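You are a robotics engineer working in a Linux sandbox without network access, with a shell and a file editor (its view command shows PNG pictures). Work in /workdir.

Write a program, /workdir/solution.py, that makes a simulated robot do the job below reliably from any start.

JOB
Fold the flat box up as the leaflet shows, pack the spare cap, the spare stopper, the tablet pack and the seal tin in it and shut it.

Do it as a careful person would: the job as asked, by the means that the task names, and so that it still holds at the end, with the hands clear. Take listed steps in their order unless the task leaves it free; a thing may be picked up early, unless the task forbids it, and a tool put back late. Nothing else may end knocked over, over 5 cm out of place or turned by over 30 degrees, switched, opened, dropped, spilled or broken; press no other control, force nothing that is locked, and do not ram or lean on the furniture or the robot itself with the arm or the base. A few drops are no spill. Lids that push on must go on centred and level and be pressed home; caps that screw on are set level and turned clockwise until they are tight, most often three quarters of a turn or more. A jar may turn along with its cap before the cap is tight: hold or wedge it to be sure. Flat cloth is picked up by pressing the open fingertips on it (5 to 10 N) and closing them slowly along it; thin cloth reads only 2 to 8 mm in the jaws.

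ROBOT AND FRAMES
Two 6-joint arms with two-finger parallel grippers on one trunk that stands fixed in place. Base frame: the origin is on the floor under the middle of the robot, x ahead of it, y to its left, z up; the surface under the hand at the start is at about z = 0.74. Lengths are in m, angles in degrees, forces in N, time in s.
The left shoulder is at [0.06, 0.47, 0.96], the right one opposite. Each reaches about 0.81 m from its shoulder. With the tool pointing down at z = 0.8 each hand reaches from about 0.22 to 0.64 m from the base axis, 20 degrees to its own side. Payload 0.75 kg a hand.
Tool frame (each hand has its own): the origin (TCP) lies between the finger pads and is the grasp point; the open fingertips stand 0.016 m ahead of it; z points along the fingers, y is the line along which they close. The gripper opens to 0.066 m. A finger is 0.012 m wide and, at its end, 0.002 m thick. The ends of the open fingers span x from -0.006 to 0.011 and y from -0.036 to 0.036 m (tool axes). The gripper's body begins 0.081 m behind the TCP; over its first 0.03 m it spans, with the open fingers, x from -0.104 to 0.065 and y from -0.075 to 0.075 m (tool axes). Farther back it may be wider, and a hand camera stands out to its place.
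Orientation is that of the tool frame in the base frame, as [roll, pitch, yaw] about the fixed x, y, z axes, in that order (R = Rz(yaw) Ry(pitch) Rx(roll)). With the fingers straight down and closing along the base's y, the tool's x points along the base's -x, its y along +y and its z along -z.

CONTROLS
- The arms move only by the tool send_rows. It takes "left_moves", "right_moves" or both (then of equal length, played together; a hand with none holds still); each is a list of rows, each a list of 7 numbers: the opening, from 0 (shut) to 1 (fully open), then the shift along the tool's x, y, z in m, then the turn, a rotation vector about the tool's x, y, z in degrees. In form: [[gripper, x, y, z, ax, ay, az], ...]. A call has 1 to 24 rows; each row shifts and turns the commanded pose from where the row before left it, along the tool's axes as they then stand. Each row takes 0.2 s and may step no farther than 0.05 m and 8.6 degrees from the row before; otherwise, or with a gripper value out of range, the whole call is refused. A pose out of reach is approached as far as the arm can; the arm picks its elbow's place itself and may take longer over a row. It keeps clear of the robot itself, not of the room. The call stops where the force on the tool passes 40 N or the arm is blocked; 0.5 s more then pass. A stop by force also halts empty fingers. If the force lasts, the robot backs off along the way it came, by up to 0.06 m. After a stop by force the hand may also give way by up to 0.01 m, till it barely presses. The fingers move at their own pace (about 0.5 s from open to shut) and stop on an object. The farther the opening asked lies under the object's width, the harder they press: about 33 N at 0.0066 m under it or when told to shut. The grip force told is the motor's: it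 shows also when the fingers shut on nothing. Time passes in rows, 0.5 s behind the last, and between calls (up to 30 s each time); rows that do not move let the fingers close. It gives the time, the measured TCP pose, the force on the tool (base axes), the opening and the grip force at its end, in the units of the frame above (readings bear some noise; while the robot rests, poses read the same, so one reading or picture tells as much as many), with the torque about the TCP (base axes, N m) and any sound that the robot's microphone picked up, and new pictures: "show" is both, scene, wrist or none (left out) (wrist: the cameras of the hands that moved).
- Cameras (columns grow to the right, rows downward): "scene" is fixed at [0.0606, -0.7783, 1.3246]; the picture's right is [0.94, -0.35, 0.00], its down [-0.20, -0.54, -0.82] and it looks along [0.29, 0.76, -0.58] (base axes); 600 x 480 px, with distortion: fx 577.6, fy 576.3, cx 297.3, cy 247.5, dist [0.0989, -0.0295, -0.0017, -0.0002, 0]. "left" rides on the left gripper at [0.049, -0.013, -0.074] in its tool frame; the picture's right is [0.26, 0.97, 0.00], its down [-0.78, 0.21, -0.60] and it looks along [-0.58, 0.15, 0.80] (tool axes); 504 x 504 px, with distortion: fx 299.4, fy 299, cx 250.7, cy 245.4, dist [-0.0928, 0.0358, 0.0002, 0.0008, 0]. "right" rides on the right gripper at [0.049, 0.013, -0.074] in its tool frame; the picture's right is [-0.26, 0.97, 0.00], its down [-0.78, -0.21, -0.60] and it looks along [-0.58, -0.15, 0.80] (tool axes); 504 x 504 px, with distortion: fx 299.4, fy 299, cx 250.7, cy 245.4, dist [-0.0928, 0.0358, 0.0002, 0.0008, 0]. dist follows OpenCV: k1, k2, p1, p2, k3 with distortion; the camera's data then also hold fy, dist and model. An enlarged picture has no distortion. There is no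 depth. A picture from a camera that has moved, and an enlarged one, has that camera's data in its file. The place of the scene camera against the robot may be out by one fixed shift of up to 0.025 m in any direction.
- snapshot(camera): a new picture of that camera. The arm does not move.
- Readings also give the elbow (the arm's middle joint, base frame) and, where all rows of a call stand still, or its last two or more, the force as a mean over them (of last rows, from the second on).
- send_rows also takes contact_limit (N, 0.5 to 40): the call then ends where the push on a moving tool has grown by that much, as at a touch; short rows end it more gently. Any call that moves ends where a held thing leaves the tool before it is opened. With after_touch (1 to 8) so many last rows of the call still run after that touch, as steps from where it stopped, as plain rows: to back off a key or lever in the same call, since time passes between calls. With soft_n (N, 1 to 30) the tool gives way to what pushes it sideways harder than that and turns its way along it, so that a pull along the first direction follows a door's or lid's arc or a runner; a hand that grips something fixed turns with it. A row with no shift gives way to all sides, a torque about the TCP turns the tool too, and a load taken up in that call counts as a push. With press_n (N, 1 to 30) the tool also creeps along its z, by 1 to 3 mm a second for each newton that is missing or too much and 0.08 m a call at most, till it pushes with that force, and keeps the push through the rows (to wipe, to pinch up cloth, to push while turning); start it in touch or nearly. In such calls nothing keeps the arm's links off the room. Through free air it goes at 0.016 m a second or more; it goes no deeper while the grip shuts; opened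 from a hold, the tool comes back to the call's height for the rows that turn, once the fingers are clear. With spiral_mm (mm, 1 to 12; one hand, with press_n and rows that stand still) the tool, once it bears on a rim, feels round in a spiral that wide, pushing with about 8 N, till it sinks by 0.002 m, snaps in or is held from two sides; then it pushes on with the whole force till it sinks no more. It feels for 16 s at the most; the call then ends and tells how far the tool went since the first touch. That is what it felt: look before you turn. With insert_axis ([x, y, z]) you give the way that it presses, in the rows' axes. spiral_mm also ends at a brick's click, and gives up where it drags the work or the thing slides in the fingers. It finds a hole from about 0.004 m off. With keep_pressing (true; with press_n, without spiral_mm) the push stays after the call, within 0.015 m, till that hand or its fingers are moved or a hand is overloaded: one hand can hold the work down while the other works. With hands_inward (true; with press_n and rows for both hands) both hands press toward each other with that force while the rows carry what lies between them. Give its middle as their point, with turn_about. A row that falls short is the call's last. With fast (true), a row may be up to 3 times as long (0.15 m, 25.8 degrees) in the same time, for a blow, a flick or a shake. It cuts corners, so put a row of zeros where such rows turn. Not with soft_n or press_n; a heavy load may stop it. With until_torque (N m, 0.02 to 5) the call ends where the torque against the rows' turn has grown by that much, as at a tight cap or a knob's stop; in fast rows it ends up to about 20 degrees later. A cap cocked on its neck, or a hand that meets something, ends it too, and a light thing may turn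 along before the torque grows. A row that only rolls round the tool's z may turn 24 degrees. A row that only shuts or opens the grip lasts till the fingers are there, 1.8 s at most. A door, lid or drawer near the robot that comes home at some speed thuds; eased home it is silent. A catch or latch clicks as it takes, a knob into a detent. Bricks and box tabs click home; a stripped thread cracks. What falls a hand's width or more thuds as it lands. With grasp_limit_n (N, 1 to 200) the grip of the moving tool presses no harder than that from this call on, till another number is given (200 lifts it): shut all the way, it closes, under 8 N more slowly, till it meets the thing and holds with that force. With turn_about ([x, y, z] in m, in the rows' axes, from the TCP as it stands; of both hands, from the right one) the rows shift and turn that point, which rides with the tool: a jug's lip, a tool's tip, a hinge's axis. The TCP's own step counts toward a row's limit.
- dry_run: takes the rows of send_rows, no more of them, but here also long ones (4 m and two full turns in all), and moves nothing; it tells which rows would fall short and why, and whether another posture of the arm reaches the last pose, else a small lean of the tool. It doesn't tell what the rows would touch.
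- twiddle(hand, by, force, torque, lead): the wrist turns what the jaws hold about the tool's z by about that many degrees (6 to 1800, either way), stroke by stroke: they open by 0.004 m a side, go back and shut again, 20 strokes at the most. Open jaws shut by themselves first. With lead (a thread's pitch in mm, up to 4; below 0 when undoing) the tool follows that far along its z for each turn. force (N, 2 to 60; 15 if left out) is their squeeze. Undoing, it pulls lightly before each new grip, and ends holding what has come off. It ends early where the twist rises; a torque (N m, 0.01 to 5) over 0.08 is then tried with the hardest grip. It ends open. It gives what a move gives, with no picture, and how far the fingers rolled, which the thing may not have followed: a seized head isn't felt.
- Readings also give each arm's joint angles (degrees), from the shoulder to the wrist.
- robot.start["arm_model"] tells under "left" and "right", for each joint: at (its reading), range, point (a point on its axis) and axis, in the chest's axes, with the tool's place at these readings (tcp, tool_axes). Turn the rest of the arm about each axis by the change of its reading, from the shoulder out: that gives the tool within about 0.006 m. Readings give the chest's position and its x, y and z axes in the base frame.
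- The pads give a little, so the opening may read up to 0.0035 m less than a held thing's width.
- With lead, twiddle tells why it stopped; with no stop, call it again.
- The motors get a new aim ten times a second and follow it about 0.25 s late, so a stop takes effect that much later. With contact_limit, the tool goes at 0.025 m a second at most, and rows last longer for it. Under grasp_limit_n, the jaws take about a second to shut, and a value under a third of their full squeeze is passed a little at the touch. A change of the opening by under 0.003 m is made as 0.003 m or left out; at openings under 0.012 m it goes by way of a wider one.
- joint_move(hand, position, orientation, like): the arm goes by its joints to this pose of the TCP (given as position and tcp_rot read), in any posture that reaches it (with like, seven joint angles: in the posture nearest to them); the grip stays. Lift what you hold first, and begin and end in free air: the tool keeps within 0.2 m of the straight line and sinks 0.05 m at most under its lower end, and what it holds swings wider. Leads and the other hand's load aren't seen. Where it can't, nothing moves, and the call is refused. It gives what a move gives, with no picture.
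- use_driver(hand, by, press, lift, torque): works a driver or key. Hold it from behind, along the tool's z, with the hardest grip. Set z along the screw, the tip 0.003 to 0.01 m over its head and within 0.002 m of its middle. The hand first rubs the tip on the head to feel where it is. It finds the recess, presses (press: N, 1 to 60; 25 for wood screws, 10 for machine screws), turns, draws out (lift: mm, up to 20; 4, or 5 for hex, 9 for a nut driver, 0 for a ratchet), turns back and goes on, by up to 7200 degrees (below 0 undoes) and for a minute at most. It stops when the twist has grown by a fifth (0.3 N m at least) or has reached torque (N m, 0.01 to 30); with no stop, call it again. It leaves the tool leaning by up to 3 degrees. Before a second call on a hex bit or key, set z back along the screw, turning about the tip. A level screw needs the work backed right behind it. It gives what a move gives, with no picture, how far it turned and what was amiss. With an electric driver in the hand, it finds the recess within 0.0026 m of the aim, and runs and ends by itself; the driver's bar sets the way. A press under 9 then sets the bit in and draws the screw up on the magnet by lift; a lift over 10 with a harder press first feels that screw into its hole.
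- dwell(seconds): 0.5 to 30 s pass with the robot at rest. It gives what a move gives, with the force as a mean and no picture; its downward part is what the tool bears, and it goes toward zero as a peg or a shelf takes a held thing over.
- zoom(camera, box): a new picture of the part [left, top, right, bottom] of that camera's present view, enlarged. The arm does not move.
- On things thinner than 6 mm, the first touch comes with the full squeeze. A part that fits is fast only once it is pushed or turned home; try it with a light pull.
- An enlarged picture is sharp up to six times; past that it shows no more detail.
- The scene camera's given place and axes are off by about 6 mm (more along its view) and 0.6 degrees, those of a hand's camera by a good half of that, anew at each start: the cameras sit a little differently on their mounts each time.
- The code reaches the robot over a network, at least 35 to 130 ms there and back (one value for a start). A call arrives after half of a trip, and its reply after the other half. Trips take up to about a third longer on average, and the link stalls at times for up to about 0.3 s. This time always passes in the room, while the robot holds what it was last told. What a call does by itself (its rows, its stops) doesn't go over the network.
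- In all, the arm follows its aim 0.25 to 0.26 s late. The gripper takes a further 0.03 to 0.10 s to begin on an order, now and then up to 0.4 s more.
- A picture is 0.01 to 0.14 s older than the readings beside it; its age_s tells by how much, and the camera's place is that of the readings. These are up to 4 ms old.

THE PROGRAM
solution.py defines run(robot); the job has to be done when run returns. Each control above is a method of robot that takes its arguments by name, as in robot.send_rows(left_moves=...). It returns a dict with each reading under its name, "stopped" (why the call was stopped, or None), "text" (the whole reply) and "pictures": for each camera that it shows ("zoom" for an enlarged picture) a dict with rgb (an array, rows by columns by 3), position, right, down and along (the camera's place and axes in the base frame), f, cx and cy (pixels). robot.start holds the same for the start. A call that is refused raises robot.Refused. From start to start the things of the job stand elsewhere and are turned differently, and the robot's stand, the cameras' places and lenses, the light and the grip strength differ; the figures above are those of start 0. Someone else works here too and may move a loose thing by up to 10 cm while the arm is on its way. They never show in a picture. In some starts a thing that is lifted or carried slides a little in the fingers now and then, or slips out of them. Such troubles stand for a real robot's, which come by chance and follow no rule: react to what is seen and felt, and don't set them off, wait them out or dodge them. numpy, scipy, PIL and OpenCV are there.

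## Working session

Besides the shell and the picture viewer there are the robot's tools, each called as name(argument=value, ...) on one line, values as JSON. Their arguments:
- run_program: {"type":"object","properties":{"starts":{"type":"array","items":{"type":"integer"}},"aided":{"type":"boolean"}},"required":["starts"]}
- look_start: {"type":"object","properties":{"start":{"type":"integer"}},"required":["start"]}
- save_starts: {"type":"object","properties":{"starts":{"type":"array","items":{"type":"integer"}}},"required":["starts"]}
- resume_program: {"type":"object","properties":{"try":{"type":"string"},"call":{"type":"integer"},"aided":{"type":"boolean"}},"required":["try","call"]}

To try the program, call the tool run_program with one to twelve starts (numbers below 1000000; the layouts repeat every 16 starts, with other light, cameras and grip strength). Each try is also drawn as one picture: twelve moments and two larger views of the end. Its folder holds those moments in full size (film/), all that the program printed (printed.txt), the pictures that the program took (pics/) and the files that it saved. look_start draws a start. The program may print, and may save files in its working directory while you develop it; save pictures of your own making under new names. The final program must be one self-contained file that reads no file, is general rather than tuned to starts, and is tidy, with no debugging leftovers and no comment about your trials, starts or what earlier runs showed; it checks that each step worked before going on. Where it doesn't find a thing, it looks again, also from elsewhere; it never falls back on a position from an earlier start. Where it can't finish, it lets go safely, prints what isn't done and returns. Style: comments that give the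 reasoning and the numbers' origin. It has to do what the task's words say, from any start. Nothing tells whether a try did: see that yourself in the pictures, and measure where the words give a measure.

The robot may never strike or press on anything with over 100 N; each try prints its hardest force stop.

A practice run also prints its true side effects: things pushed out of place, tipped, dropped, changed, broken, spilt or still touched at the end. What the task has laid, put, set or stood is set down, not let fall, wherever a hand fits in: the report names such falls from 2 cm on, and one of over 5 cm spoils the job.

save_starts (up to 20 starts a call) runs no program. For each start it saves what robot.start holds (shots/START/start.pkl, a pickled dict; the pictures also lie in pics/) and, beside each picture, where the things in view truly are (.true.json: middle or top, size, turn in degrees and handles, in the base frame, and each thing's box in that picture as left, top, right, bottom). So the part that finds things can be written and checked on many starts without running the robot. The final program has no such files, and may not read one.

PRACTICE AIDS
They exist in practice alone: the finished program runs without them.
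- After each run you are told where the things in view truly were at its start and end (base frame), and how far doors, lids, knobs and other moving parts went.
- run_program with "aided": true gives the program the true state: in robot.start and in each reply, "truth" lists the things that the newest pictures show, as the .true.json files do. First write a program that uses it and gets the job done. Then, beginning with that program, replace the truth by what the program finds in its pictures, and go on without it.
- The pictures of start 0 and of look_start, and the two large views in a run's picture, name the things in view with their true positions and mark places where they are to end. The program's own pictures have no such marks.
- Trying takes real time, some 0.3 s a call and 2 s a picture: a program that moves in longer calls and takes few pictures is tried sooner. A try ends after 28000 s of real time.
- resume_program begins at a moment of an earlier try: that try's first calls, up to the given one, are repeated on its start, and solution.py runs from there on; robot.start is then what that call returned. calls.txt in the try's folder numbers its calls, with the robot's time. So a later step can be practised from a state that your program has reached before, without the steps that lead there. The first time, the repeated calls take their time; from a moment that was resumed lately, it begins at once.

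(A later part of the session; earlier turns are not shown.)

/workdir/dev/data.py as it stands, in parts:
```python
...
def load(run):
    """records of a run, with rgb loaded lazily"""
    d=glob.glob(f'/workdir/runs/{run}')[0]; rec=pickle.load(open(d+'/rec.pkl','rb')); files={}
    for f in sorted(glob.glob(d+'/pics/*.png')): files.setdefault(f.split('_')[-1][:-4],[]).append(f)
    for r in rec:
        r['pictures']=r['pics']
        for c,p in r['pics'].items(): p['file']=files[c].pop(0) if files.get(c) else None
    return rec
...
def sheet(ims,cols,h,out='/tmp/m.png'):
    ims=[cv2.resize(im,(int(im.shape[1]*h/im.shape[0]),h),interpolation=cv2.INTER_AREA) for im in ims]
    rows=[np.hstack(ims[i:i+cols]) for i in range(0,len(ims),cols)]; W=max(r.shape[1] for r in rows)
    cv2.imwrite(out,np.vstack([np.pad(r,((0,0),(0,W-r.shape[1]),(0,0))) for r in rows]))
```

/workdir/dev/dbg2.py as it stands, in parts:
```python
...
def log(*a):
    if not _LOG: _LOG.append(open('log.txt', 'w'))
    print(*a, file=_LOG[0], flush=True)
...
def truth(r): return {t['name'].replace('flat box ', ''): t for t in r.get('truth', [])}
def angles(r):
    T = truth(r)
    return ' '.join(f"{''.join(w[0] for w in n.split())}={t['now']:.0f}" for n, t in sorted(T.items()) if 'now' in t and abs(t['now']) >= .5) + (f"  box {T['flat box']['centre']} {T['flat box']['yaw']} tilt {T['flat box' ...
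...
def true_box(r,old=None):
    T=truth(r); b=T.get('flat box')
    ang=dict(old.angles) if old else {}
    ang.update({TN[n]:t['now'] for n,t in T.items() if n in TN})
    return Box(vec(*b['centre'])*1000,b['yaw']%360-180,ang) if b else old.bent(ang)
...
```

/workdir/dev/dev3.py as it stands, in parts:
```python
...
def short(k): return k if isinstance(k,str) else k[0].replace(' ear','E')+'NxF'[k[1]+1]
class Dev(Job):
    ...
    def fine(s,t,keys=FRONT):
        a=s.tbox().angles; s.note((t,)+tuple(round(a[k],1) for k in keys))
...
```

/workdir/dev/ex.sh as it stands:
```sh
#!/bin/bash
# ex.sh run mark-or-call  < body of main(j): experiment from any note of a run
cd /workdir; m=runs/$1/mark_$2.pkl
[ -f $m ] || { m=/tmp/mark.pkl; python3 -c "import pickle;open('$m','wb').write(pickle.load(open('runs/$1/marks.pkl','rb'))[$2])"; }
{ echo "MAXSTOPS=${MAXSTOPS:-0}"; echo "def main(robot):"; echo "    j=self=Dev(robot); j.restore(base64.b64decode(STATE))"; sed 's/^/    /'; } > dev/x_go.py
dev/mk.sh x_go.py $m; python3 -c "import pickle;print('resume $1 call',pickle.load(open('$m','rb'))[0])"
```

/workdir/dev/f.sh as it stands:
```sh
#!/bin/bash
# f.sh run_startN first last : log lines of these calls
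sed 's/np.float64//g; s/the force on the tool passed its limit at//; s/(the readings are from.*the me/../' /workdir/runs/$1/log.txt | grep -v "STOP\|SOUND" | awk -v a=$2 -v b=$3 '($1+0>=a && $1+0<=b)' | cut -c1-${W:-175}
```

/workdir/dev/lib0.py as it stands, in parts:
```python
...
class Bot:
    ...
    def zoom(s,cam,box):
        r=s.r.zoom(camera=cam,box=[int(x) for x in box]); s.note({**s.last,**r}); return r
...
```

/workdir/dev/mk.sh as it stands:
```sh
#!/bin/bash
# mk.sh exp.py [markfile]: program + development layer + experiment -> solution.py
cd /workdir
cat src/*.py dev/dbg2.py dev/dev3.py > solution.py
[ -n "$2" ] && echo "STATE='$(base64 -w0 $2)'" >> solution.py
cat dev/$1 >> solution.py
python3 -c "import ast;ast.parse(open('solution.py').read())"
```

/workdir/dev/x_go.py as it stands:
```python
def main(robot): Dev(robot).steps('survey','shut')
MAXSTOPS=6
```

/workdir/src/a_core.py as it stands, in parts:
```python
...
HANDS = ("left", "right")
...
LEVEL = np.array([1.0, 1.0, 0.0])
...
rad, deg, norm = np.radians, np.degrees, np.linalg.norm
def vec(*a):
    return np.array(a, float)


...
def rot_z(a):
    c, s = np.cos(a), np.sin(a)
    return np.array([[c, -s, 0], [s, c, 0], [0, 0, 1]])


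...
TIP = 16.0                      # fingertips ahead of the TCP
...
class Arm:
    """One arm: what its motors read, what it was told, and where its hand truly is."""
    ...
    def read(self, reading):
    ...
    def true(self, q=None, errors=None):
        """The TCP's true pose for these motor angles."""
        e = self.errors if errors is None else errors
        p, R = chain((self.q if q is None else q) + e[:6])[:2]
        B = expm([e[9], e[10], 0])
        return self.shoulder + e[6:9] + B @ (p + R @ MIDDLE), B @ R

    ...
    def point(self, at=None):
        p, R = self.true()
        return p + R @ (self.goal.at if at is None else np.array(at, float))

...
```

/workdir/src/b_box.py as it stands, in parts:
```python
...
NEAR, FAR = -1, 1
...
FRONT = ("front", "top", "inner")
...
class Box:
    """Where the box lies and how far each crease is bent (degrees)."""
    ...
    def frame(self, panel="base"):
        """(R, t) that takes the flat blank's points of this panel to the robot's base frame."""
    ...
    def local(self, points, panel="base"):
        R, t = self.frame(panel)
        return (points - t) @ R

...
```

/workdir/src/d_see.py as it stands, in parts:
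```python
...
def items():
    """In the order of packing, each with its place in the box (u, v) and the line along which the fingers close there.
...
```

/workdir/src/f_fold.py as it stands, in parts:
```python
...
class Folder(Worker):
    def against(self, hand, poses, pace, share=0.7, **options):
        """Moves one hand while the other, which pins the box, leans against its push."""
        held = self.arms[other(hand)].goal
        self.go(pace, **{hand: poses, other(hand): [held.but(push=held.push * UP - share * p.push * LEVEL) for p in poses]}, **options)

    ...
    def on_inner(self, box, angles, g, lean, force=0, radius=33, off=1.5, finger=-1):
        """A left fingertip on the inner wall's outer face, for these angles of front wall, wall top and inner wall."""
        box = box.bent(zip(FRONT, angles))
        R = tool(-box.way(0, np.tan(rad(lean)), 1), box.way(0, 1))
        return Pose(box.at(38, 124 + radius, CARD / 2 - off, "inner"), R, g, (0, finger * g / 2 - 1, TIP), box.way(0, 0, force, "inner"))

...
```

```bash
cd /workdir/dev; cat > t_pack.py <<'E'
"""t_pack.py run...: where the things land against the hand"""
from data import *
for run in sys.argv[1:]:
    rec=load(run); looks=pickle.load(open(f'/workdir/runs/{run}/looks.pkl','rb')); l=looks[-1]; err=l['errors']
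    def arm(h,r):
        a=Arm.__new__(Arm); a.name=h; a.side=1 if h=='left' else -1; a.shoulder=vec(60,470*a.side,0)+1000*np.array(rec[0]['chest position']); a.errors=err[h]; a.read(r); return a
    boxes=[];b=None
    for r in rec: b=true_box(r,b); boxes.append(b)
    L=Box(*l['true']); T0=boxes[l['call']]; turn=L.yaw-T0.yaw
    cal=lambda p: L.centre+rot_z(rad(turn))@(p-T0.centre)
    print(run); pos={}
    for i,r in enumerate(rec):
        for k,v in truth(r).items():
            if any(w in k for w in('cap','stopper','pack','tin')): pos[k]=cal(1000*np.array(v.get('centre') or v.get('top')))
        if boxes[i].angles['back']<35 or i==0: continue
        B=Box(cal(boxes[i].centre),boxes[i].yaw+turn)
        for h in HANDS:
            rows=r['kw'].get(h+'_moves')
            if rows and len(rows)==2 and not any(rows[0][1:]) and 30<arm(h,rec[i-1]).width:
                a=arm(h,r if rows[0][0]==0 else rec[i-1]); p=a.point((0,0,TIP)); k=min(pos,key=lambda k:norm((pos[k]-p)[:2])); R=a.true()[1]
                if norm((pos[k]-p)[:2])<20: print('  ',i,h[0],'grip' if rows[0][0]==0 else 'open',k,'hand',B.local(p),'thing-hand box',(B.local(pos[k])-B.local(p))[:2],'tool',(R.T@((pos[k]-p)*LEVEL))[:2],'z axis',(B.frame()[0].T@R[:,2]).round(2)*100)
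E
python3 t_pack.py 069_start2 069_start0 069_start1 069_start13 067_start10
```

```text
069_start2
   585 r grip tablet pack hand [ -71.4 -469.4    4.8] thing-hand box [-0.8 -2.5] tool [ 1.4 -2.2] z axis [  -0.    0. -100.]
   591 r open tablet pack hand [-40.8 -25.5  14.8] thing-hand box [-3.6 -0.7] tool [ 3.6 -0.7] z axis [   1.    0. -100.]
   602 r grip seal tin hand [ 101.  -470.6    4.9] thing-hand box [0.9 0.8] tool [-0.6  1. ] z axis [ 33.  -9. -94.]
   608 r open seal tin hand [ 35.9 -25.7  12.9] thing-hand box [-0.4 -2.9] tool [2.8 0.4] z axis [  0.  34. -94.]
   618 l grip spare cap hand [ 44.9 396.    0.2] thing-hand box [-1.  -0.7] tool [ 0.9 -0.7] z axis [ 16.  -0. -99.]
   623 l open spare cap hand [-39.8  30.5   4.1] thing-hand box [ 0.3 -1.8] tool [-1.8  0.3] z axis [ -0. -17. -99.]
   632 l grip spare stopper hand [151.2 394.    5.1] thing-hand box [-1.3  0.4] tool [1.3 0.4] z axis [  -0.    0. -100.]
   637 l open spare stopper hand [31.9 30.3  9. ] thing-hand box [-0.4 -0.8] tool [-0.8 -0.4] z axis [  -0.    1. -100.]
069_start0
   486 r grip tablet pack hand [ -75.5 -460.3    7.2] thing-hand box [2.5 0.5] tool [-1.8  1.8] z axis [  -0.    0. -100.]
   492 r open tablet pack hand [-40.6 -29.8  11.2] thing-hand box [-0.4  0.4] tool [0.4 0.4] z axis [   0.   -0. -100.]
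   503 r grip seal tin hand [  47.8 -479.3    4.7] thing-hand box [2.  0.7] tool [-1.9  0.7] z axis [-17.  -1. -98.]
   509 r open seal tin hand [ 36.1 -28.5   7.7] thing-hand box [-0.1  0.8] tool [ 0.8 -0.1] z axis [  0.  17. -98.]
   520 l grip spare cap hand [-94.1 380.    3. ] thing-hand box [-1.3  0.9] tool [1.2 0.9] z axis [  -0.   -0. -100.]
   525 l open spare cap hand [-35.1  30.    7.2] thing-hand box [1.  0.8] tool [0.8 1. ] z axis [  -0.    1. -100.]
   534 l grip spare stopper hand [ 55.7 389.7   4.6] thing-hand box [1.7 1.6] tool [-1.7  1.5] z axis [  -0.   -0. -100.]
   539 l open spare stopper hand [38.  28.2  8.9] thing-hand box [ 0.2 -1.9] tool [-1.9  0.2] z axis [  -0.    1. -100.]
069_start1
   480 r grip tablet pack hand [ -70.8 -475.1    4.6] thing-hand box [-7.5  0.4] tool [7.1 2.2] z axis [  -0.   -0. -100.]
   486 r open tablet pack hand [-38.3 -27.9  12.7] thing-hand box [-3.2  0.6] tool [3.2 0.6] z axis [   1.    0. -100.]
   497 r grip seal tin hand [  56.2 -478.5    5.4] thing-hand box [-4.6 -0.5] tool [ 3.5 -2.8] z axis [ 29. -17. -94.]
   503 r open seal tin hand [ 37.5 -26.4   8.5] thing-hand box [-1.9 -0.2] tool [0.1 1.9] z axis [ -1.  34. -94.]
   513 l grip spare cap hand [179.9 376.9   4.6] thing-hand box [ 0.7 -1. ] tool [-0.7 -1. ] z axis [  -0.   -0. -100.]
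   518 l open spare cap hand [-39.9  29.2   9.2] thing-hand box [-1.6  1.6] tool [ 1.6 -1.6] z axis [   0.    0. -100.]
   527 l grip spare stopper hand [-109.6  392.2    4.5] thing-hand box [4.5 1.7] tool [-4.5  1.6] z axis [  -1.    0. -100.]
   532 l open spare stopper hand [33.9 31.   7.7] thing-hand box [-1.4 -1.6] tool [-1.6 -1.4] z axis [  -0.    0. -100.]
069_start13
   510 r grip tablet pack hand [-108.6 -474.1    3.8] thing-hand box [-1.   0.6] tool [0.8 0.9] z axis [  -1.    0. -100.]
   516 r open tablet pack hand [-42.2 -28.4   9.3] thing-hand box [ 1.1 -1.2] tool [-1.1 -1.2] z axis [  -0.   -0. -100.]
   527 r grip seal tin hand [  27.7 -478.9    4.1] thing-hand box [-1.5 -1.3] tool [ 0.5 -1.9] z axis [ 29. -18. -94.]
   533 r open seal tin hand [ 35.7 -28.1   7.2] thing-hand box [-0.6 -0.2] tool [0.2 0.6] z axis [ -0.  33. -94.]
   543 l grip spare cap hand [-56.9 392.1   5.1] thing-hand box [0.6 0.1] tool [-0.5  0.3] z axis [  -0.   -0. -100.]
   548 l open spare cap hand [-39.8  28.2  10.7] thing-hand box [-0.2  1.2] tool [ 1.2 -0.2] z axis [   0.    0. -100.]
   557 l grip spare stopper hand [130.3 386.3   5.5] thing-hand box [ 1.2 -1.7] tool [-1.2 -1.7] z axis [   0.   -0. -100.]
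   562 l open spare stopper hand [32.8 30.5  9. ] thing-hand box [ 0.2 -1.6] tool [-1.6  0.2] z axis [   0.    0. -100.]
   577 l grip spare cap hand [-38.2  27.    4.5] thing-hand box [-0.8  2.4] tool [ 2.5 -0.3] z axis [  -0.    0. -100.]
   582 l open spare cap hand [-37.4  29.1   4.7] thing-hand box [-0.5  2.2] tool [ 2.2 -0.5] z axis [  -0.    0. -100.]
067_start10
   697 r grip tablet pack hand [  47.4 -483.4    5.3] thing-hand box [1.2 0.5] tool [-1.2  0.2] z axis [ 17.   5. -98.]
   703 r open tablet pack hand [-37.7 -27.9  13.7] thing-hand box [-0.8 -0.4] tool [ 0.8 -0.4] z axis [ 18.   0. -98.]
   718 r grip seal tin hand [ 139.2 -634.3    6.3] thing-hand box [1.8 0.8] tool [-1.4  1.2] z axis [ 33. -10. -94.]
   724 r open seal tin hand [ 40.  -26.5  10.7] thing-hand box [0.6 0.8] tool [-0.7 -0.6] z axis [  0.  35. -94.]
   734 l grip spare cap hand [ 77.7 382.3   5.1] thing-hand box [-1.   2.4] tool [1.7 2. ] z axis [  -0.   -1. -100.]
   739 l open spare cap hand [-42.   30.    8.6] thing-hand box [-0.4  3.7] tool [ 3.7 -0.4] z axis [  -0.   -0. -100.]
   748 l grip spare stopper hand [-25.5 387.6   4.4] thing-hand box [3.3 0.8] tool [-2.9  1.7] z axis [  -1.   -1. -100.]
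   753 l open spare stopper hand [27.7 28.  10.9] thing-hand box [-0.2 -0.4] tool [-0.4 -0.2] z axis [  -0.   -0. -100.]
```

```bash
cd /workdir/dev; cat > t_pinch.py <<'E'
"""t_pinch.py run...: forces through each pinch"""
from data import *
import re
for run in sys.argv[1:]:
    rec=load(run); L=open(f'/workdir/runs/{run}/log.txt').read(); b=None; A=[]
    for r in rec: b=true_box(r,b); A.append(b)
    print(run)
    for n in map(int,re.findall(r"^(\d+) \('squeezed",L,re.M)):
        h='left' if 'left_moves' in rec[n]['kw'] else 'right'
        d={k:A[min(n+4,len(A)-1)].angles[k]-A[n-2].angles[k] for k in A[n].angles}; k=max(d,key=d.get)
        print('  ',n,h[0],short(k),' '.join(f"{norm(rec[i][h+'_contact_force']):.0f}/{rec[i][h+'_contact_force'][2]:.0f}"+('!' if rec[i].get('stopped') else '') for i in range(n-1,n+4)),'| peak %.0f set %.0f'%(A[n+2].angles[k],A[min(n+6,len(A)-1)].angles[k]),A[n].centre[:2].round(),round(A[n].yaw), 'F',(A[n].frame()[0].T@rec[n+2][h+'_contact_force']).round())
E
python3 t_pinch.py 069_start{0,1,2,3,7,13} 067_start10; grep -n "STOP" ../runs/069_start{3,7}/log.txt | cut -c1-200; grep -n "def locate" -A75 ../src/d_see.py
```

```text
069_start0
   112 l sideF 29/29 29/28 31/28 34/32 13/7 | peak 31 set 11 [299.  10.] -4 F [10. -6. 32.]
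   157 l sideN 22/22 23/22 24/21 24/22 9/9 | peak 9 set 9 [386.  30.] -8 F [-7.  0. 22.]
   254 l inner 21/20 22/22 25/23 34/29 32/27 | peak 22 set 8 [392.  29.] -8 F [-7. 16. 29.]
   327 r wingF 31/30 30/29 29/24 32/30 12/9 | peak 31 set 12 [352.  34.] -4 F [12.  4. 30.]
   373 r wingN 26/25 27/27 30/26 34/31 13/13 | peak 30 set 11 [409. 161.] -3 F [-11.  -7.  31.]
   406 r flap 29/27 28/26 29/27 32/31 13/12 | peak 29 set 11 [410. 164.] -3 F [-0. -7. 31.]
069_start1
   110 l sideF 32/30 30/29 33/30 37/36 14/8 | peak 30 set 11 [375.  75.] -2 F [10. -3. 36.]
   158 l sideN 23/23 27/25 29/25 33/27 7/7 | peak 30 set 10 [414.  39.] -1 F [-16.   9.  27.]
   255 l inner 26/24 24/23 26/23 36/30 37/30 | peak 24 set 9 [419.  37.] -1 F [-10.  18.  30.]
   327 r wingF 29/29 26/24 30/26 31/26 10/5 | peak 30 set 12 [393.  46.] 0 F [17.  6. 26.]
   372 r wingN 21/21 25/24 24/22 33/28 11/11 | peak 30 set 12 [403.  63.] 3 F [-15.  -7.  28.]
   406 r flap 23/22 20/20 25/22 32/28 12/12 | peak 31 set 12 [407.  64.] 3 F [ -7. -13.  28.]
069_start2
   140 l sideF 30/30 26/25 30/27 34/33 12/4 | peak 30 set 12 [369.  67.] 6 F [ 8. -3. 33.]
   188 l sideN 27/25 28/26 29/26 37/31 11/10 | peak 30 set 11 [437.  40.] 4 F [-17.  12.  31.]
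   300 l inner 26/25 27/26 29/25 38/31 36/30 | peak 25 set 14 [416.  45.] 2 F [-10.  20.  31.]
   428 r wingF 31/31 28/27 29/22 33/29 12/6 | peak 31 set 12 [394.  53.] 1 F [15.  6. 29.]
   473 r wingN 20/20 25/24 28/24 32/27 8/8 | peak 31 set 12 [408.  75.] 5 F [-15.  -8.  27.]
   508 r flap 24/23 24/23 28/25 33/28 9/8 | peak 31 set 12 [409.  77.] 5 F [ -9. -15.  28.]
069_start3
   155 l sideF 29/29 28/26 30/24 34/28 15/7 | peak 31 set 11 [377.  72.] -3 F [16. -9. 28.]
   203 l sideN 21/21 25/25 29/25 36/30 11/0! | peak 30 set 11 [442.  20.] -1 F [-17.  11.  30.]
069_start7
   143 l sideF 29/28 30/29 31/29 33/32 10/6 | peak 31 set 11 [341.  78.] 13 F [ 9. -4. 32.]
   207 l sideN 23/23 27/26 26/23 7/3! 3/3 | peak 9 set 9 [410.  25.] 3 F [ 4. -5.  3.]
069_start13
   126 l sideF 27/27 25/25 27/23 33/31 9/5 | peak 31 set 11 [342. 116.] 12 F [ 9. -3. 31.]
   188 l sideN 20/20 21/21 26/24 25/23 9/9 | peak 9 set 9 [409. 115.] -5 F [-9.  4. 23.]
   299 l inner 22/21 22/22 26/23 36/31 31/28 | peak 27 set 14 [408.  44.] -3 F [-9. 16. 31.]
   356 r wingF 30/30 30/30 32/28 33/30 11/7 | peak 30 set 12 [405.  33.] -2 F [14.  5. 30.]
   401 r wingN 25/24 27/26 28/24 33/29 12/12 | peak 30 set 12 [399.  60.] 4 F [-14.  -7.  29.]
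   436 r flap 23/23 23/23 26/24 26/25 11/11 | peak 28 set 10 [403.  63.] 5 F [ 2. -6. 25.]
067_start10
   145 l sideF 27/27 27/26 31/25 35/31 11/5 | peak 31 set 11 [392. 112.] 1 F [14. -7. 31.]
   198 l sideN 25/24 26/25 30/25 28/27 11/10 | peak 9 set 9 [487.  38.] -5 F [-8.  1. 27.]
   495 l inner 22/22 23/23 28/25 32/29 37/30 | peak 28 set 12 [460.  45.] 2 F [-4. 13. 29.]
   558 r wingF 30/30 30/28 28/26 36/33 11/6 | peak 30 set 12 [406.  48.] 2 F [14.  4. 33.]
   596 r wingN 27/25 26/25 28/25 35/33 11/11 | peak 31 set 12 [451. 102.] 4 F [-11.  -4.  33.]
   629 r flap 27/25 28/26 33/27 34/33 9/9 | peak 30 set 11 [452. 105.] 4 F [ 3. -5. 33.]
../runs/069_start3/log.txt:29:   STOP 206 stopped in row 4 (left hand): the force on the tool passed its limit at 40 N (the readings are from after the 
../runs/069_start7/log.txt:30:   STOP 209 stopped in row 19 (left hand): the force on the tool passed its limit at 40 N (the readings are from after the
217:def locate(pictures, guesses, doubts, reach):
218-    """The box as the pictures show it, or None.
219-
220-    It is expected within about `reach` of one of the guesses, but the creases in `doubts` may be bent anyhow.
221-    """
222-    evidence = [picture.evidence() for picture in pictures]
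223-
224-    def covered(box):
225-        parts = solids(box)
226-        return sum((cells * picture.shadow(parts)).sum() for picture, cells in zip(pictures, evidence))
227-
228-    def matched(box):
229-        """Panels that stand before other card do not change the silhouette, so their edges count too."""
230-        total = covered(box)
231-        for picture in pictures:
232-            _, _, panels, offset, sigma = picture.edges(box, 3)
233-            total += 3 * (MOVES_WITH[panels][:, [HINGES.index(k) for k in doubts]].any(1) / (1 + (offset / sigma / 2) ** 2)).sum()
234-        return total
235-
236-    def slid(box, spread):
237-        return box.changed(search(lambda d: covered(box.changed(d)), np.diag([spread, spread, spread / 3]) ** 2, 5, 60 + 2 * spread))
238-
239-    box = expected = max((slid(guess, reach) for guess in guesses), key=covered)
240-    # Sides and ears sag a little while others are worked on, till the front wall locks them.
241-    loose = np.r_[6, 6, 2, [4 if k in doubts else 2 * (k in TRAY and box.angles[k] > 2 and not box.latched) for k in HINGES]]
242-    for first in (True, False):
243-        box = box if first else slid(box, 4)
244-        if len(doubts) > 1:
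245-            bent = lambda d: box.bent({k: np.clip(expected.angles[k] + a, 0, 110) for k, a in zip(doubts, d)})
246-            box = bent(search(lambda d: covered(bent(d)) - 0.3 * np.abs(d).sum(), 900 * np.eye(len(doubts)), 6, 80))
247-        for k in doubts if len(doubts) == 1 else ():
248-            box = max((box.bent({k: a}) for a in range(0, 130, 3)),
249-                      key=lambda b: (covered if first else matched)(b) - 0.2 * abs(b.angles[k] - expected.angles[k]))
250-        box, _, _, fits = refine(pictures, box, loose, WOBBLE, (8, 5, 3))
251-    return box if fits.sum() > 60 and fits.mean() > 0.75 else None
252-
253-
254-def disc(radius):
255-    return cv2.getStructuringElement(cv2.MORPH_ELLIPSE, (2 * int(radius / CELL) + 1,) * 2)
256-
257-
258-class Table:
259-    """Which part of the table is free: whatever stands on it hides its blue from every side."""
260-
261-    def __init__(self, pictures, blank):
262-        free = sum(cv2.erode(np.uint8(picture.evidence() < -0.5), disc(4)) for picture in pictures) > 0
263-        free |= (blank.distance(GRID.reshape(-1, 3)) < 1).reshape(free.shape)
264-        # Holes up to the size of the loose things are closed: those will be moved.
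265-        self.free = cv2.morphologyEx(np.uint8(free), cv2.MORPH_CLOSE, disc(42))
266-        x, self.y, start = GRID[:, 0, 0], GRID[0, :, 1], int((400 - CORNER[0]) / CELL)
267-        self.front = np.percentile(x[start - np.cumprod(self.free[start::-1], 0).sum(0).astype(int) + 1][np.abs(self.y) < 330], 60)
268-        self.back = minimum_filter1d(400 + CELL * np.cumprod(self.free[start:], 0).sum(0), 15)
269-        self.back[self.back < 440] = 700
270-
271-    def far_limit(self, y):
272-        return np.interp(y, self.y, self.back)
273-
274-
275-class Item:
276-    """One of the four things.  `colour` picks its pixels, which fill a solid from `low` to its top, `inset` smaller."""
277-
278-    def __init__(self, name, length, width, height, colour, spot, closing, low=0.0, inset=0.0):
279-        self.name, self.width, self.height, self.colour, self.spot, self.closing = name, width, height, colour, spot, closing
280-        self.round, self.radius = length == width, length / 2 if length == width else np.hypot(length, width) / 2
281-        ring = ([(width / 2 - inset) * bearing(a) for a in range(0, 360, 20)] if self.round else
282-                [vec(a * length / 2, b * width / 2, 0) for a in (-1, 1) for b in (-1, 1)])
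283-        self.solid = np.array([p + z * UP for p in ring for z in (low, height)])
284-        self.place, self.yaw = None, 0.0
285-
286-    def find(self, picture):
287-        """(misfit, foot, yaw) for each blob of this colour that has the thing's size and shape."""
288-        mask = cv2.morphologyEx(np.uint8(picture.sample(self.colour(picture), GRID) > 0.5), cv2.MORPH_CLOSE, disc(4))
289-        found = []
290-        for outline in cv2.findContours(cv2.morphologyEx(mask, cv2.MORPH_OPEN, disc(4)), cv2.RETR_EXTERNAL, cv2.CHAIN_APPROX_NONE)[0]:
291-            if not 400 < cv2.contourArea(outline) * CELL ** 2 < 9000:
292-                continue
```

```bash
cd /workdir; W=200 dev/f.sh 069_start2 290 410; for s in 0 1 13; do echo == $s; grep -n "== front" -A17 runs/069_start$s/log.txt | cut -d- -f2- | grep -v "squeezed\|peak\|SOUND" | cut -c1-190; done
```

```text
294 LOOK [421.9  39.7] 1.0 backEF=86
300 ('squeezed', (-2.6), 0, array([ 2.7, -0.3]), 11.2) | backEF=85 | d -1,1 1 | l -1,112,2 e -1,2,-0 F -6,5,26 w60
303 ('peak', 12.2) | top=10 inner=36 | d 1,-3 1 | l 1,102,3 e 1,-4,0 F -9,17,30 w55
309 LOOK [423.8  36.9] 1.4 front=1 top=11(1) inner=1(14)
313 clamped | top=1 inner=14 sideN=92 | d -6,-3 0 | r -97,-15,5 e -10,-3,0 F -11,-16,26 w2
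316 under |  | d -6,-2 0 | l 38,159,3 e 0,1,-0 F -5,3,3 w36 r -97,-14,5 e -10,-2,0 F -8,-10,25 w2
319 rolled | front=92 top=30 inner=64 frontEN=118 sideF=80 frontEF=108 | d -5,-2 0 | l 39,36,49 e 1,0,4 F -4,3,12 w35 r -95,-13,5 e -8,-1,0 F -5,-5,23 w2
323 LOOK [419.9  35.6] 1.3 front=50 top=34(13) inner=7(33) sideN=75(92) frontEN=87(118)
326 hooked | top=19 inner=89 frontEF=93 | d 0,-1 0 | l 42,42,42 e 4,4,12 F -17,14,24 w44 r -90,-12,5 e -7,-1,0 F 1,3,22 w2
327 (89, 92, 45) | top=22 inner=92 | d 0,-1 0 | l 42,43,39 e 4,-1,18 F -11,8,22 w37 r -90,-12,5 e -7,-1,0 F -0,3,22 w2
328 (90, 92, 60) | frontEN=117 | d 1,-1 0 | l 42,43,39 e 4,-7,23 F -1,-4,28 w31 r -90,-12,5 e -7,-1,0 F -2,2,22 w2
329 pinched | top=23 | d 1,-1 0 | l 42,60,38 e 4,-9,21 F -3,1,19 w31 r -90,-12,5 e -7,-1,0 F -0,0,21 w2
336 ('pressed', 0) | inner=98 frontEN=109 sideF=82 | d 5,2 -1 | l 46,62,36 e 8,-7,19 F -3,3,14 w30 r -61,71,51 e -1,2,2 F 1,4,30 w0
338 ('opened', 0) | top=26 frontEN=107 | d 5,2 -1 | l 46,62,34 e 8,-7,17 F 3,-3,13 w29 r -61,71,51 e -1,2,2 F 0,2,30 w0
342 ('pressed', 0) | top=24 inner=103 frontEN=104 | d 5,2 -1 | l 46,63,33 e 8,-6,16 F 1,-1,12 w27 r -61,71,51 e -1,2,2 F 3,12,34 w0
344 ('opened', 0) | top=26 | d 4,2 -1 | l 46,64,33 e 8,-5,16 F -1,2,13 w26 r -61,71,51 e -1,2,2 F 3,11,33 w0
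348 ('pressed', 0) | top=29 inner=110 frontEN=98 sideF=84 | d 4,2 -1 | l 46,66,32 e 8,-3,15 F 2,-1,15 w20 r -61,70,50 e -1,1,1 F -0,-7,30 w0
350 ('opened', 0) | top=36 inner=109 sideN=88 frontEN=94 | d 4,1 -1 | l 46,67,30 e 8,-2,13 F 4,-1,9 w20 r -61,70,50 e -1,1,1 F -0,-6,30 w0
354 ('pressed', 0) | top=69 frontEN=90 sideF=88 frontEF=90 | d 4,1 -1 | l 46,72,25 e 8,3,8 F -4,7,7 w9 r -61,67,48 e -1,-2,-1 F 2,6,32 w0
356 ('opened', 0) |  | d 4,1 -1 | l 40,68,20 e 2,-1,3 F -4,4,2 w18 r -61,67,48 e -1,-2,-1 F 2,5,33 w0
363 LOOK [424.4  34.5] 1.4 front=52 top=40 inner=64(66)
367 clamped | front=52 top=38 inner=66 sideN=92 frontEN=88 sideF=78 frontEF=87 | d -8,-4 0 | r -98,-14,5 e -11,-2,-0 F -9,-12,28 w3
370 hooked | front=88 top=36 inner=64 sideF=83 frontEF=118 | d -7,-3 0 | l 39,34,46 e 1,-5,4 F -10,11,1 w41 r -97,-13,5 e -10,-1,-0 F -6,-9,24 w2
371 (89, 92, 45) | front=91 frontEN=90 sideF=86 frontEF=121 | d -7,-3 0 | l 40,34,44 e 2,-10,22 F -11,5,21 w38 r -97,-13,5 e -10,-1,-0 F -8,-7,23 w2
372 (90, 92, 60) | top=28 inner=86 sideF=92 frontEF=117 | d -7,-3 0 | l 40,39,38 e 2,-12,22 F 3,-8,23 w35 r -97,-13,5 e -10,-1,-0 F -7,-6,22 w2
373 pinched | frontEF=116 | d -7,-3 0 | l 40,55,37 e 2,-14,20 F 2,-4,16 w35 r -97,-13,5 e -10,-1,-0 F -4,-4,22 w2
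380 ('pressed', 0) | top=38 inner=81 sideN=82 frontEN=92 frontEF=110 | d -0,2 0 | l 46,61,34 e 8,-8,17 F 3,-2,12 w34 r -61,70,50 e -1,1,1 F 1,-1,28 w0
382 ('opened', 0) | top=46 inner=76 frontEF=107 | d -0,2 0 | l 45,62,33 e 7,-7,16 F -0,1,10 w33 r -61,69,50 e -1,0,1 F -1,-2,30 w0
386 ('pressed', 0) | top=44 inner=88 sideN=84 frontEF=102 | d -0,2 0 | l 45,65,31 e 7,-4,14 F 6,-2,13 w27 r -61,69,50 e -1,-0,1 F 0,0,33 w0
388 ('opened', 0) | top=48 frontEF=100 | d -0,2 0 | l 45,66,31 e 7,-3,14 F 2,-0,12 w24 r -61,68,49 e -1,-1,0 F -1,-0,33 w0
392 ('pressed', 0) | top=77 inner=104 sideN=88 frontEN=90 sideF=88 frontEF=90 | d -0,1 0 | l 45,73,24 e 7,4,7 F 3,1,6 w9 r -61,67,47 e -1,-2,-2 F -2,-8,31 w0
394 ('opened', 2) | top=90 inner=89 | d -0,1 0 | l 41,68,22 e 3,-1,5 F 1,-1,4 w19 r -61,66,45 e -1,-3,-4 F -2,-8,31 w0
401 LOOK [422.4  34.5] 1.1 front=90 top=88(91) inner=94(88)
406 LOOK [422.5  33. ] 1.1 top=86(91) inner=93(88)
406 ('arrange', -16, 25, array([396.,  51.]), 0) | front=89 | d -0,-0 1 | 
== 0
41:== front
263 LOOK [390.3  22.1] -8.5 front=1 top=0 inner=8
268 clamped | top=0 inner=8 sideN=92 | d -5,-2 1 | r -97,-15,5 e -10,-3,1 F -6,-11,25 w2
271 under |  | d -5,-1 1 | l 42,161,3 e 4,3,-0 F -7,3,5 w36 r -96,-14,5 e -9,-2,1 F -4,-8,23 w2
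274 rolled | front=90 top=68 inner=31 frontEN=90 sideF=87 frontEF=107 | d -4,-2 -0 | l 35,36,44 e -3,0,-1 F -8,5,9 w36 r -95,-14,5 e -8,-2,1 F -2,-3,22 w2
278 LOOK [385.8  20.7] -8.4 front=48 top=39(36) inner=10(14) sideN=72(92) frontEN=85(90)
281 hooked | inner=64 frontEF=94 | d 1,1 0 | l 39,45,27 e 1,6,-3 F -7,3,5 w45 r -91,-11,5 e -8,-2,0 F -1,3,24 w2
282 (89, 92, 45) | front=87 top=79 inner=68 frontEF=89 | d 1,1 0 | l 39,51,20 e 1,7,-1 F -10,4,6 w38 r -91,-11,5 e -8,-1,0 F -0,3,25 w2
283 (90, 92, 60) | inner=72 | d 1,2 0 | l 40,54,18 e 2,3,2 F -1,-2,6 w33 r -90,-11,5 e -8,-1,0 F -2,-1,22 w2
284 pinched | top=77 inner=85 | d 1,3 1 | l 39,71,16 e 1,2,-1 F 5,-3,2 w19 r -90,-11,5 e -7,-1,0 F -2,-2,20 w2
291 ('pressed', 0) | front=91 top=72 inner=108 sideN=88 | d 2,1 1 | l 39,72,16 e 1,3,-1 F -0,2,-0 w9 r -60,70,49 e -0,1,0 F 2,5,25 w0
293 ('opened', 2) | top=90 inner=90 sideF=89 | d 2,1 1 | l 38,71,16 e 0,2,-1 F 1,1,-0 w18 r -60,69,47 e -0,-0,-2 F 1,6,26 w0
300 LOOK [384.9  18.2] -6.6 front=90 top=88(90) inner=94(88)
305 LOOK [384.5  16. ] -6.7 
MARK front 305
== 1
43:== front
264 LOOK [422.1  26.8] -2.2 front=1 top=0 inner=8
269 clamped | top=0 inner=9 sideN=92 | d -6,-1 0 | r -96,-13,5 e -9,-1,0 F -8,-13,23 w2
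272 under |  | d -5,-1 0 | l 39,160,3 e 1,2,-1 F -7,3,3 w36 r -95,-13,5 e -8,-1,0 F -6,-9,22 w2
275 rolled | front=90 top=67 inner=36 frontEN=90 sideF=88 frontEF=107 | d -4,-1 -1 | l 35,35,43 e -3,-0,-3 F -4,3,8 w35 r -95,-12,5 e -8,-0,-0 F -2,-1,21 w2
279 LOOK [418.7  26.4] -1.8 front=50 top=38(36) inner=11(18) sideN=73(92)
282 hooked | inner=68 sideF=87 frontEF=93 | d -1,1 -0 | l 40,45,25 e 2,6,-4 F -9,5,6 w45 r -90,-10,4 e -7,0,-0 F -6,-5,21 w2
283 (89, 92, 45) | front=88 top=78 inner=73 frontEF=89 | d -1,1 -0 | l 40,52,19 e 2,7,-2 F -10,7,6 w38 r -90,-10,4 e -7,1,-0 F -4,-2,21 w2
284 (90, 92, 60) | inner=77 | d -1,2 -0 | l 40,54,17 e 2,3,1 F 1,-5,6 w31 r -90,-11,4 e -7,0,-0 F -3,-1,20 w2
285 pinched | top=76 inner=92 | d -1,3 1 | l 39,71,13 e 1,2,-4 F 2,-1,-0 w16 r -90,-11,4 e -7,0,-0 F -1,3,20 w2
292 ('pressed', 2) | front=91 top=79 inner=101 sideN=89 sideF=89 | d -2,-0 -0 | l 37,71,13 e -1,2,-4 F -1,2,0 w9 r -61,68,47 e -1,-1,-2 F -0,-7,26 w0
294 ('opened', 2) | top=84 inner=95 | d -2,-0 -0 | l 37,71,13 e -1,2,-4 F 3,-2,0 w18 r -61,68,47 e -1,-1,-2 F -1,-5,25 w0
301 LOOK [417.2  25.7] -0.9 front=91 top=88 inner=95(92)
306 LOOK [416.6  24.1] -1.0 
MARK front 306
== 13
48:== front
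308 LOOK [405.7  37.3] -2.9 front=1 top=0 inner=13
313 clamped | top=1 inner=14 sideN=92 | d -5,-2 0 | r -96,-15,5 e -9,-3,-0 F -7,-12,23 w2
316 under |  | d -4,-1 0 | l 39,159,2 e 1,1,-2 F -8,4,6 w36 r -95,-15,5 e -8,-3,-0 F -6,-8,22 w2
319 rolled | front=91 top=54 inner=43 frontEN=90 sideF=85 frontEF=112 | d -4,-1 0 | l 37,37,46 e -1,1,1 F -6,6,12 w35 r -94,-14,4 e -7,-2,-0 F -5,-5,24 w2
323 LOOK [401.   38.9] -2.7 front=51 top=32(27) inner=10(22) sideN=71(92) frontEN=85(90)
326 hooked | top=66 inner=70 sideF=86 frontEF=93 | d 2,-1 -0 | l 39,44,25 e 1,6,-4 F -8,6,7 w45 r -89,-14,4 e -7,-1,-0 F 0,4,23 w2
327 (89, 92, 45) | front=88 top=72 inner=79 frontEF=89 | d 2,-1 -0 | l 39,51,20 e 1,7,-1 F -8,3,6 w37 r -89,-14,4 e -7,-1,-0 F -3,-2,21 w2
328 (90, 92, 60) | inner=86 | d 2,-0 -0 | l 38,55,16 e 0,4,0 F -3,-1,6 w31 r -89,-14,4 e -7,-1,-0 F -3,-1,20 w2
329 pinched | inner=99 | d 2,-0 1 | l 38,70,14 e 0,1,-3 F 8,-5,3 w14 r -89,-14,4 e -7,-1,-0 F -0,-1,24 w2
336 ('pressed', 0) | front=91 top=75 inner=105 sideN=88 sideF=88 | d 1,-2 -0 | l 36,69,14 e -2,0,-3 F 4,-3,-1 w9 r -62,69,48 e -2,-0,-1 F -1,-7,23 w0
338 ('opened', 2) | top=84 inner=95 | d 1,-2 -0 | l 36,69,15 e -2,0,-2 F -4,4,0 w18 r -62,68,47 e -2,-1,-2 F -1,-5,24 w0
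345 LOOK [400.8  35. ] -2.0 front=90 top=87 inner=94
350 LOOK [400.   33.8] -1.9 
MARK front 350
```

```bash
cd /workdir; dev/ex.sh 069_start2 316 <<'E'
K=FRONT+(("side",NEAR),("front ear",NEAR),("side",FAR),("front ear",FAR)) if isinstance(FRONT,tuple) else FRONT+[("side",NEAR),("front ear",NEAR),("side",FAR),("front ear",FAR)]
outer = lambda angles, lean, force=0, **more: self.on_inner(self.box, angles, 36, lean, force, finger=1, **more)
j.fine('s',K)
for step in (((3, 14, 8), 48, 2), ((12, 20, 12), 48, 3), ((25, 22, 13), 45, 3), ((40, 22, 13), 40, 3), ((55, 22, 13), 35, 3),((70, 22, 13), 30, 3),((80,23,14),30,3.5), ((88, 24, 14), 30, 4),((89,32,15),30,5), ((89, 40, 17), 30, 6),((89,48,18),30,6), ((89, 55, 18), 30, 6),((89,65,19),30,6), ((89, 75, 20), 30, 6)):
    self.against("left",[outer(*step)],6,0.5); j.fine(step[0],K)
    if step[0] in((70,22,13),(89,40,17),(89,75,20)): self.robot.zoom(camera='scene',box=[230,130,400,266])
E
sed -n 1,75p src/b_box.py
```

```text
resume 069_start2 call 316


# --------------------------------------------------------------------------------------------------
# The box.  Its frame: origin on the table under the middle of the base, u along the front wall
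# (away from the robot), v toward the front wall, z up.  Points of a panel are named by their
# place in the flat blank.  All sizes are measured in enlarged pictures of the blank.
# --------------------------------------------------------------------------------------------------
CARD = 3.0
NEAR, FAR = -1, 1


def mirrored(*half):
    return list(half) + [(-u, v) for u, v in half[::-1]]


# Each panel: its parent, the direction that leads away from its crease, the crease's distance from the middle.
CREASES = {"front": ("base", (0, 1), 74.2), "top": ("front", (0, 1), 117.2), "inner": ("top", (0, 1), 124.0),
           "back": ("base", (0, -1), 74.1), "lid": ("back", (0, -1), 117.0), "flap": ("lid", (0, -1), 254.9)}
# Outlines, clockwise from above.
OUTLINES = {"base": mirrored((91.5, 74.2), (91.5, -74.1)),
            "front": mirrored((92.5, 117.2), (92.5, 79), (91, 74.2)),
            "top": mirrored((88.6, 124), (88.6, 117.2)),
            "inner": mirrored((33, 165.4), (34, 168.5), (65.5, 168.5), (66.5, 165.4), (86.3, 165.4), (88.7, 124)),
            "back": mirrored((91.5, -74.1), (91.5, -117)),
            "lid": mirrored((88, -117), (88, -255.5)),
            "flap": mirrored((82.8, -255.5), (70.6, -290.2))}
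for _s in (NEAR, FAR):
    for _name, _crease, _outline in (
            ("side", ("base", (_s, 0), 91.5), [(91.5, 71), (134.6, 71), (134.6, -71), (91.5, -71)]),
            ("front ear", (("side", _s), (0, 1), 70.8), [(94, 127.1), (122.6, 127.1), (132.8, 107), (132.8, 70.8), (94, 70.8)]),
            ("back ear", (("side", _s), (0, -1), 70.8),
             [(94, -70.8), (132.8, -70.8), (132.8, -101.3), (122.5, -121.3), (94, -121.3)]),
            ("wing", ("lid", (_s, 0), 86.9), [(86.9, -123), (92.2, -124), (99.5, -127.9), (106.8, -135.4), (113.4, -145.5),
                                              (122.2, -161.2), (122.2, -235.2), (86.9, -249.2)])):
        CREASES[_name, _s] = _crease
        OUTLINES[_name, _s] = [(_s * u, v) for u, v in _outline[::_s]]
OUTLINES = {panel: np.array(outline, float) for panel, outline in OUTLINES.items()}
PANELS = list(OUTLINES)
HINGES = list(CREASES)
FRONT = ("front", "top", "inner")
TRAY = list(product(("side", "front ear", "back ear"), (NEAR, FAR)))
# With the tabs in their slots the front wall stands so, and holds the sides upright by their ears.
LATCHED = {"front": 89.3, "top": 86, "inner": 93, **dict.fromkeys(TRAY[:4], 89)}


def hangs_on(panel, crease):
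    return panel == crease or panel != "base" and hangs_on(CREASES[panel][0], crease)


def faces(outline):
    """The half spaces (normals, distances) whose common part is a panel's convex hull."""
    hull = cv2.convexHull(outline.astype(np.float32), clockwise=True)[:, 0].astype(float)
    sides = unit(np.cross(UP, np.c_[np.roll(hull, -1, 0) - hull, 0 * hull[:, 0]]))
    return np.vstack([sides, UP, -UP]), np.r_[(sides[:, :2] * hull).sum(1), CARD, 0]


def rim(outline, step=4.0):
    """Points along a panel's outline and their outward normals; corners are left out, as pictures round them."""
    points, normals = [], []
    for a, b in zip(outline, np.roll(outline, -1, 0)):
        length = norm(b - a)
        for t in np.linspace(3, length - 3, int((length - 3) / step)):
            points.append([*(a + (b - a) * t / length), 0])
            normals.append(unit(np.cross(UP, [*(b - a), 0])))
    return np.array(points), np.array(normals)


FACES = {panel: faces(outline) for panel, outline in OUTLINES.items()}
RIMS = {panel: rim(outline) for panel, outline in OUTLINES.items()}
MOVES_WITH = np.array([[hangs_on(panel, crease) for crease in HINGES] for panel in PANELS])


class Box:
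    """Where the box lies and how far each crease is bent (degrees)."""
```

resume_program(try="069_start2", call=316, aided=true)

```text
start 2: the program ran to its end; ended at 753 s after 17 calls; force stops 0; side effects: sp box is still touched; sp box inner is still touched; sp box right side is still touched; picture: runs/070_start2/film.png
truly, at the start (base frame, m): flat box middle [0.455, 0.042, 0.741], turned -169.0 degrees; spare cap middle [0.489, 0.28, 0.752], turned -178.0 degrees; flat box inside top [0.455, 0.04, 0.743], turned -169.0 degrees; spare stopper middle [0.581, 0.38, 0.753], turned -18.0 degrees; tablet pack middle [0.332, -0.269, 0.75], turned 61.0 degrees; seal tin middle [0.508, -0.318, 0.749], turned -157.0 degrees; flat box right back ear middle [0.363, -0.074, 0.741], turned to 0.0 degrees (shut 90.0, open 0.0); flat box right lid wing middle [0.391, -0.164, 0.741], turned to 0.0 degrees (shut 90.0, open 0.0); flat box right front ear middle [0.324, 0.116, 0.741], turned to -0.0 degrees (shut 90.0, open 0.0); flat box right side middle [0.344, 0.02, 0.741], turned to 0.0 degrees (shut 90.0, open 0.0); flat box back wall middle [0.473, -0.052, 0.741], turned to -0.0 degrees (shut 90.0, open 0.0); flat box wall top middle [0.431, 0.16, 0.741], turned to -0.0 degrees (shut 90.0, open 0.0); flat box front wall middle [0.436, 0.136, 0.741], turned to -0.0 degrees (shut 90.0, open 0.0); flat box lid middle [0.491, -0.141, 0.741], turned to 0.0 degrees (shut 90.0, open 0.0); flat box inner wall middle [0.426, 0.184, 0.741], turned to 0.0 degrees (shut 90.0, open 0.0); flat box lid flap middle [0.508, -0.225, 0.741], turned to 0.0 degrees (shut 90.0, open 0.0)
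truly, at the end (base frame, m): flat box middle [0.415, 0.039, 0.741], turned -178.0 degrees; spare cap middle [0.435, 0.437, 0.752], turned -148.0 degrees; flat box inside top [0.415, 0.038, 0.743], turned -178.0 degrees; spare stopper middle [0.542, 0.439, 0.753], turned -3.0 degrees; flat box right side middle [0.324, 0.036, 0.763], turned to 92.1 degrees (shut 90.0, open 0.0); flat box inner wall middle [0.413, 0.088, 0.792], turned to 58.1 degrees (shut 90.0, open 0.0); flat box right back ear middle [0.351, -0.034, 0.762], turned to 89.6 degrees (shut 90.0, open 0.0); flat box left front ear middle [0.484, 0.105, 0.769], turned to 105.3 degrees (shut 90.0, open 0.0); flat box wall top middle [0.412, 0.111, 0.788], turned to 26.0 degrees (shut 90.0, open 0.0); flat box left side middle [0.512, 0.042, 0.762], turned to 75.5 degrees (shut 90.0, open 0.0); flat box front wall middle [0.412, 0.113, 0.763], turned to 90.9 degrees (shut 90.0, open 0.0); flat box right front ear middle [0.349, 0.108, 0.762], turned to 90.3 degrees (shut 90.0, open 0.0); flat box left back ear middle [0.49, -0.031, 0.768], turned to 84.9 degrees (shut 90.0, open 0.0); flat box back wall middle [0.418, -0.056, 0.742], turned to 0.0 degrees (shut 90.0, open 0.0); flat box right lid wing middle [0.318, -0.153, 0.742], turned to 0.1 degrees (shut 90.0, open 0.0); flat box lid middle [0.421, -0.147, 0.742], turned to -0.0 degrees (shut 90.0, open 0.0)
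truly, parts that move: flat box right back ear turns from 90 (shut) to 0 (open) degrees: 0 at the start, -0.4 to 155.1 on the way, 89.6 at the end; flat box right lid wing turns from 90 (shut) to 0 (open) degrees: 0 at the start, 0 to 0.1 on the way, 0.1 at the end; flat box right front ear turns from 90 (shut) to 0 (open) degrees: -0 at the start, -0.5 to 152.3 on the way, 90.3 at the end; flat box right side turns from 90 (shut) to 0 (open) degrees: 0 at the start, 0 to 134.4 on the way, 92.1 at the end; flat box back wall turns from 90 (shut) to 0 (open) degrees: -0 at the start, -0 to 0.2 on the way, 0 at the end; flat box wall top turns from 90 (shut) to 0 (open) degrees: -0 at the start, -0 to 26.2 on the way, 26 at the end; flat box front wall turns from 90 (shut) to 0 (open) degrees: -0 at the start, -0.1 to 90.9 on the way, 90.9 at the end; flat box lid turns from 90 (shut) to 0 (open) degrees: 0 at the start, 0 to 0 on the way, -0 at the end
```

```bash
cd /workdir; sed 's/np.float64//g; s/[()]//g' runs/070_start2/log.txt | sed 's/| [a-zA-Z=0-9 ]*| d/| d/' | cut -c1-150; cd dev; python3 - <<'E'
from data import *
sheet([cv2.imread(f) for f in sorted(glob.glob('/workdir/runs/070_start2/pics/*zoom*.png'))],3,400)
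E
```

```text
316 's', 0.1, 0.7, 14.4, 92.1, 88.0, 70.3, 86.7 | d -6,-2 0 | l 38,159,3 e 0,1,-0 F -5,3,3 w36 r -97,-14,5 e -10,-2,0 F -8,-10,25 w2
317 3, 14, 8, 6.0, 3.3, 18.2, 92.1, 88.0, 70.3, 86.7 | d -6,-2 0 | l 41,153,20 e 3,-1,2 F 6,-2,-7 w36 r -96,-14,5 e -9,-2,0 F -8,-11,24 w2
318 12, 20, 12, 13.0, 6.4, 22.4, 92.1, 88.0, 70.3, 86.7 | d -6,-2 0 | l 40,147,36 e 2,0,1 F -0,2,-8 w36 r -96,-14,5 e -9,-2,0 F -8,-12,23 w2
319 25, 22, 13, 24.5, 7.6, 24.1, 92.1, 88.0, 70.3, 86.7 | d -5,-2 0 tilt 1 | l 39,137,53 e 1,2,1 F 1,2,-8 w36 r -96,-14,5 e -9,-2,0 F -7,-12,22 w2
320 40, 22, 13, 39.3, 7.8, 24.7, 92.1, 88.2, 70.3, 86.7 | d -5,-2 0 | l 40,122,67 e 2,2,0 F 1,1,-7 w36 r -96,-14,5 e -9,-2,0 F -4,-8,22 w2
321 55, 22, 13, 55.6, 8.2, 25.5, 92.1, 88.6, 70.3, 86.7 | d -5,-2 0 | l 40,101,79 e 2,-0,2 F -3,5,-2 w36 r -96,-13,5 e -9,-1,0 F -5,-6,23 w2
322 70, 22, 13, 69.3, 8.6, 26.6, 92.1, 88.9, 70.3, 86.7 | d -5,-2 0 | l 40,81,83 e 2,-0,2 F -9,7,2 w36 r -96,-13,5 e -9,-1,0 F -4,-7,23 w2
324 80, 23, 14, 81.2, 8.1, 25.5, 92.1, 89.3, 70.3, 86.7 | d -5,-2 0 | l 37,67,81 e -1,0,0 F -7,8,3 w36 r -96,-13,5 e -9,-1,0 F -10,-14,23 w2
325 88, 24, 14, 90.5, 8.3, 25.5, 92.1, 89.9, 70.3, 93.3 | d -5,-1 0 | l 37,54,79 e -1,-1,0 F -9,9,2 w36 r -96,-13,5 e -9,-1,0 F -9,-13,23 w2
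326 89, 32, 15, 90.6, 12.7, 32.4, 92.1, 90.0, 70.3, 95.4 | d -5,-1 0 | l 38,48,75 e -0,-0,0 F -6,8,5 w36 r -96,-13,5 e -9,-1,0 F -8,-13,23 w2
327 89, 40, 17, 90.7, 21.8, 37.3, 92.1, 90.0, 71.1, 99.6 | d -5,-1 0 | l 38,42,68 e -0,-2,-1 F -8,9,6 w36 r -95,-13,5 e -8,-1,0 F -10,-15,26 w2
329 89, 48, 18, 90.7, 24.6, 41.9, 92.1, 90.1, 72.0, 101.5 | d -5,-1 0 | l 38,40,65 e -0,-1,0 F -6,7,8 w35 r -95,-13,5 e -8,-1,0 F -4,-7,25 w2
330 89, 55, 18, 90.7, 26.2, 48.5, 92.1, 90.1, 73.4, 103.5 | d -5,-1 0 | l 38,38,60 e -0,-0,0 F -7,8,9 w35 r -95,-13,5 e -8,-1,0 F -3,-5,24 w2
331 89, 65, 19, 90.8, 26.2, 52.5, 92.1, 90.3, 74.2, 104.3 | d -5,-1 0 | l 38,38,58 e 0,1,5 F -8,9,15 w35 r -95,-13,5 e -8,-1,0 F -2,-4,22 w2
332 89, 75, 20, 90.9, 26.0, 57.5, 92.1, 90.3, 75.4, 105.2 | d -4,-2 0 | l 39,37,56 e 1,1,10 F -12,12,21 w35 r -95,-13,5 e -8,-1,-0 F -7,-9,21 w2
```

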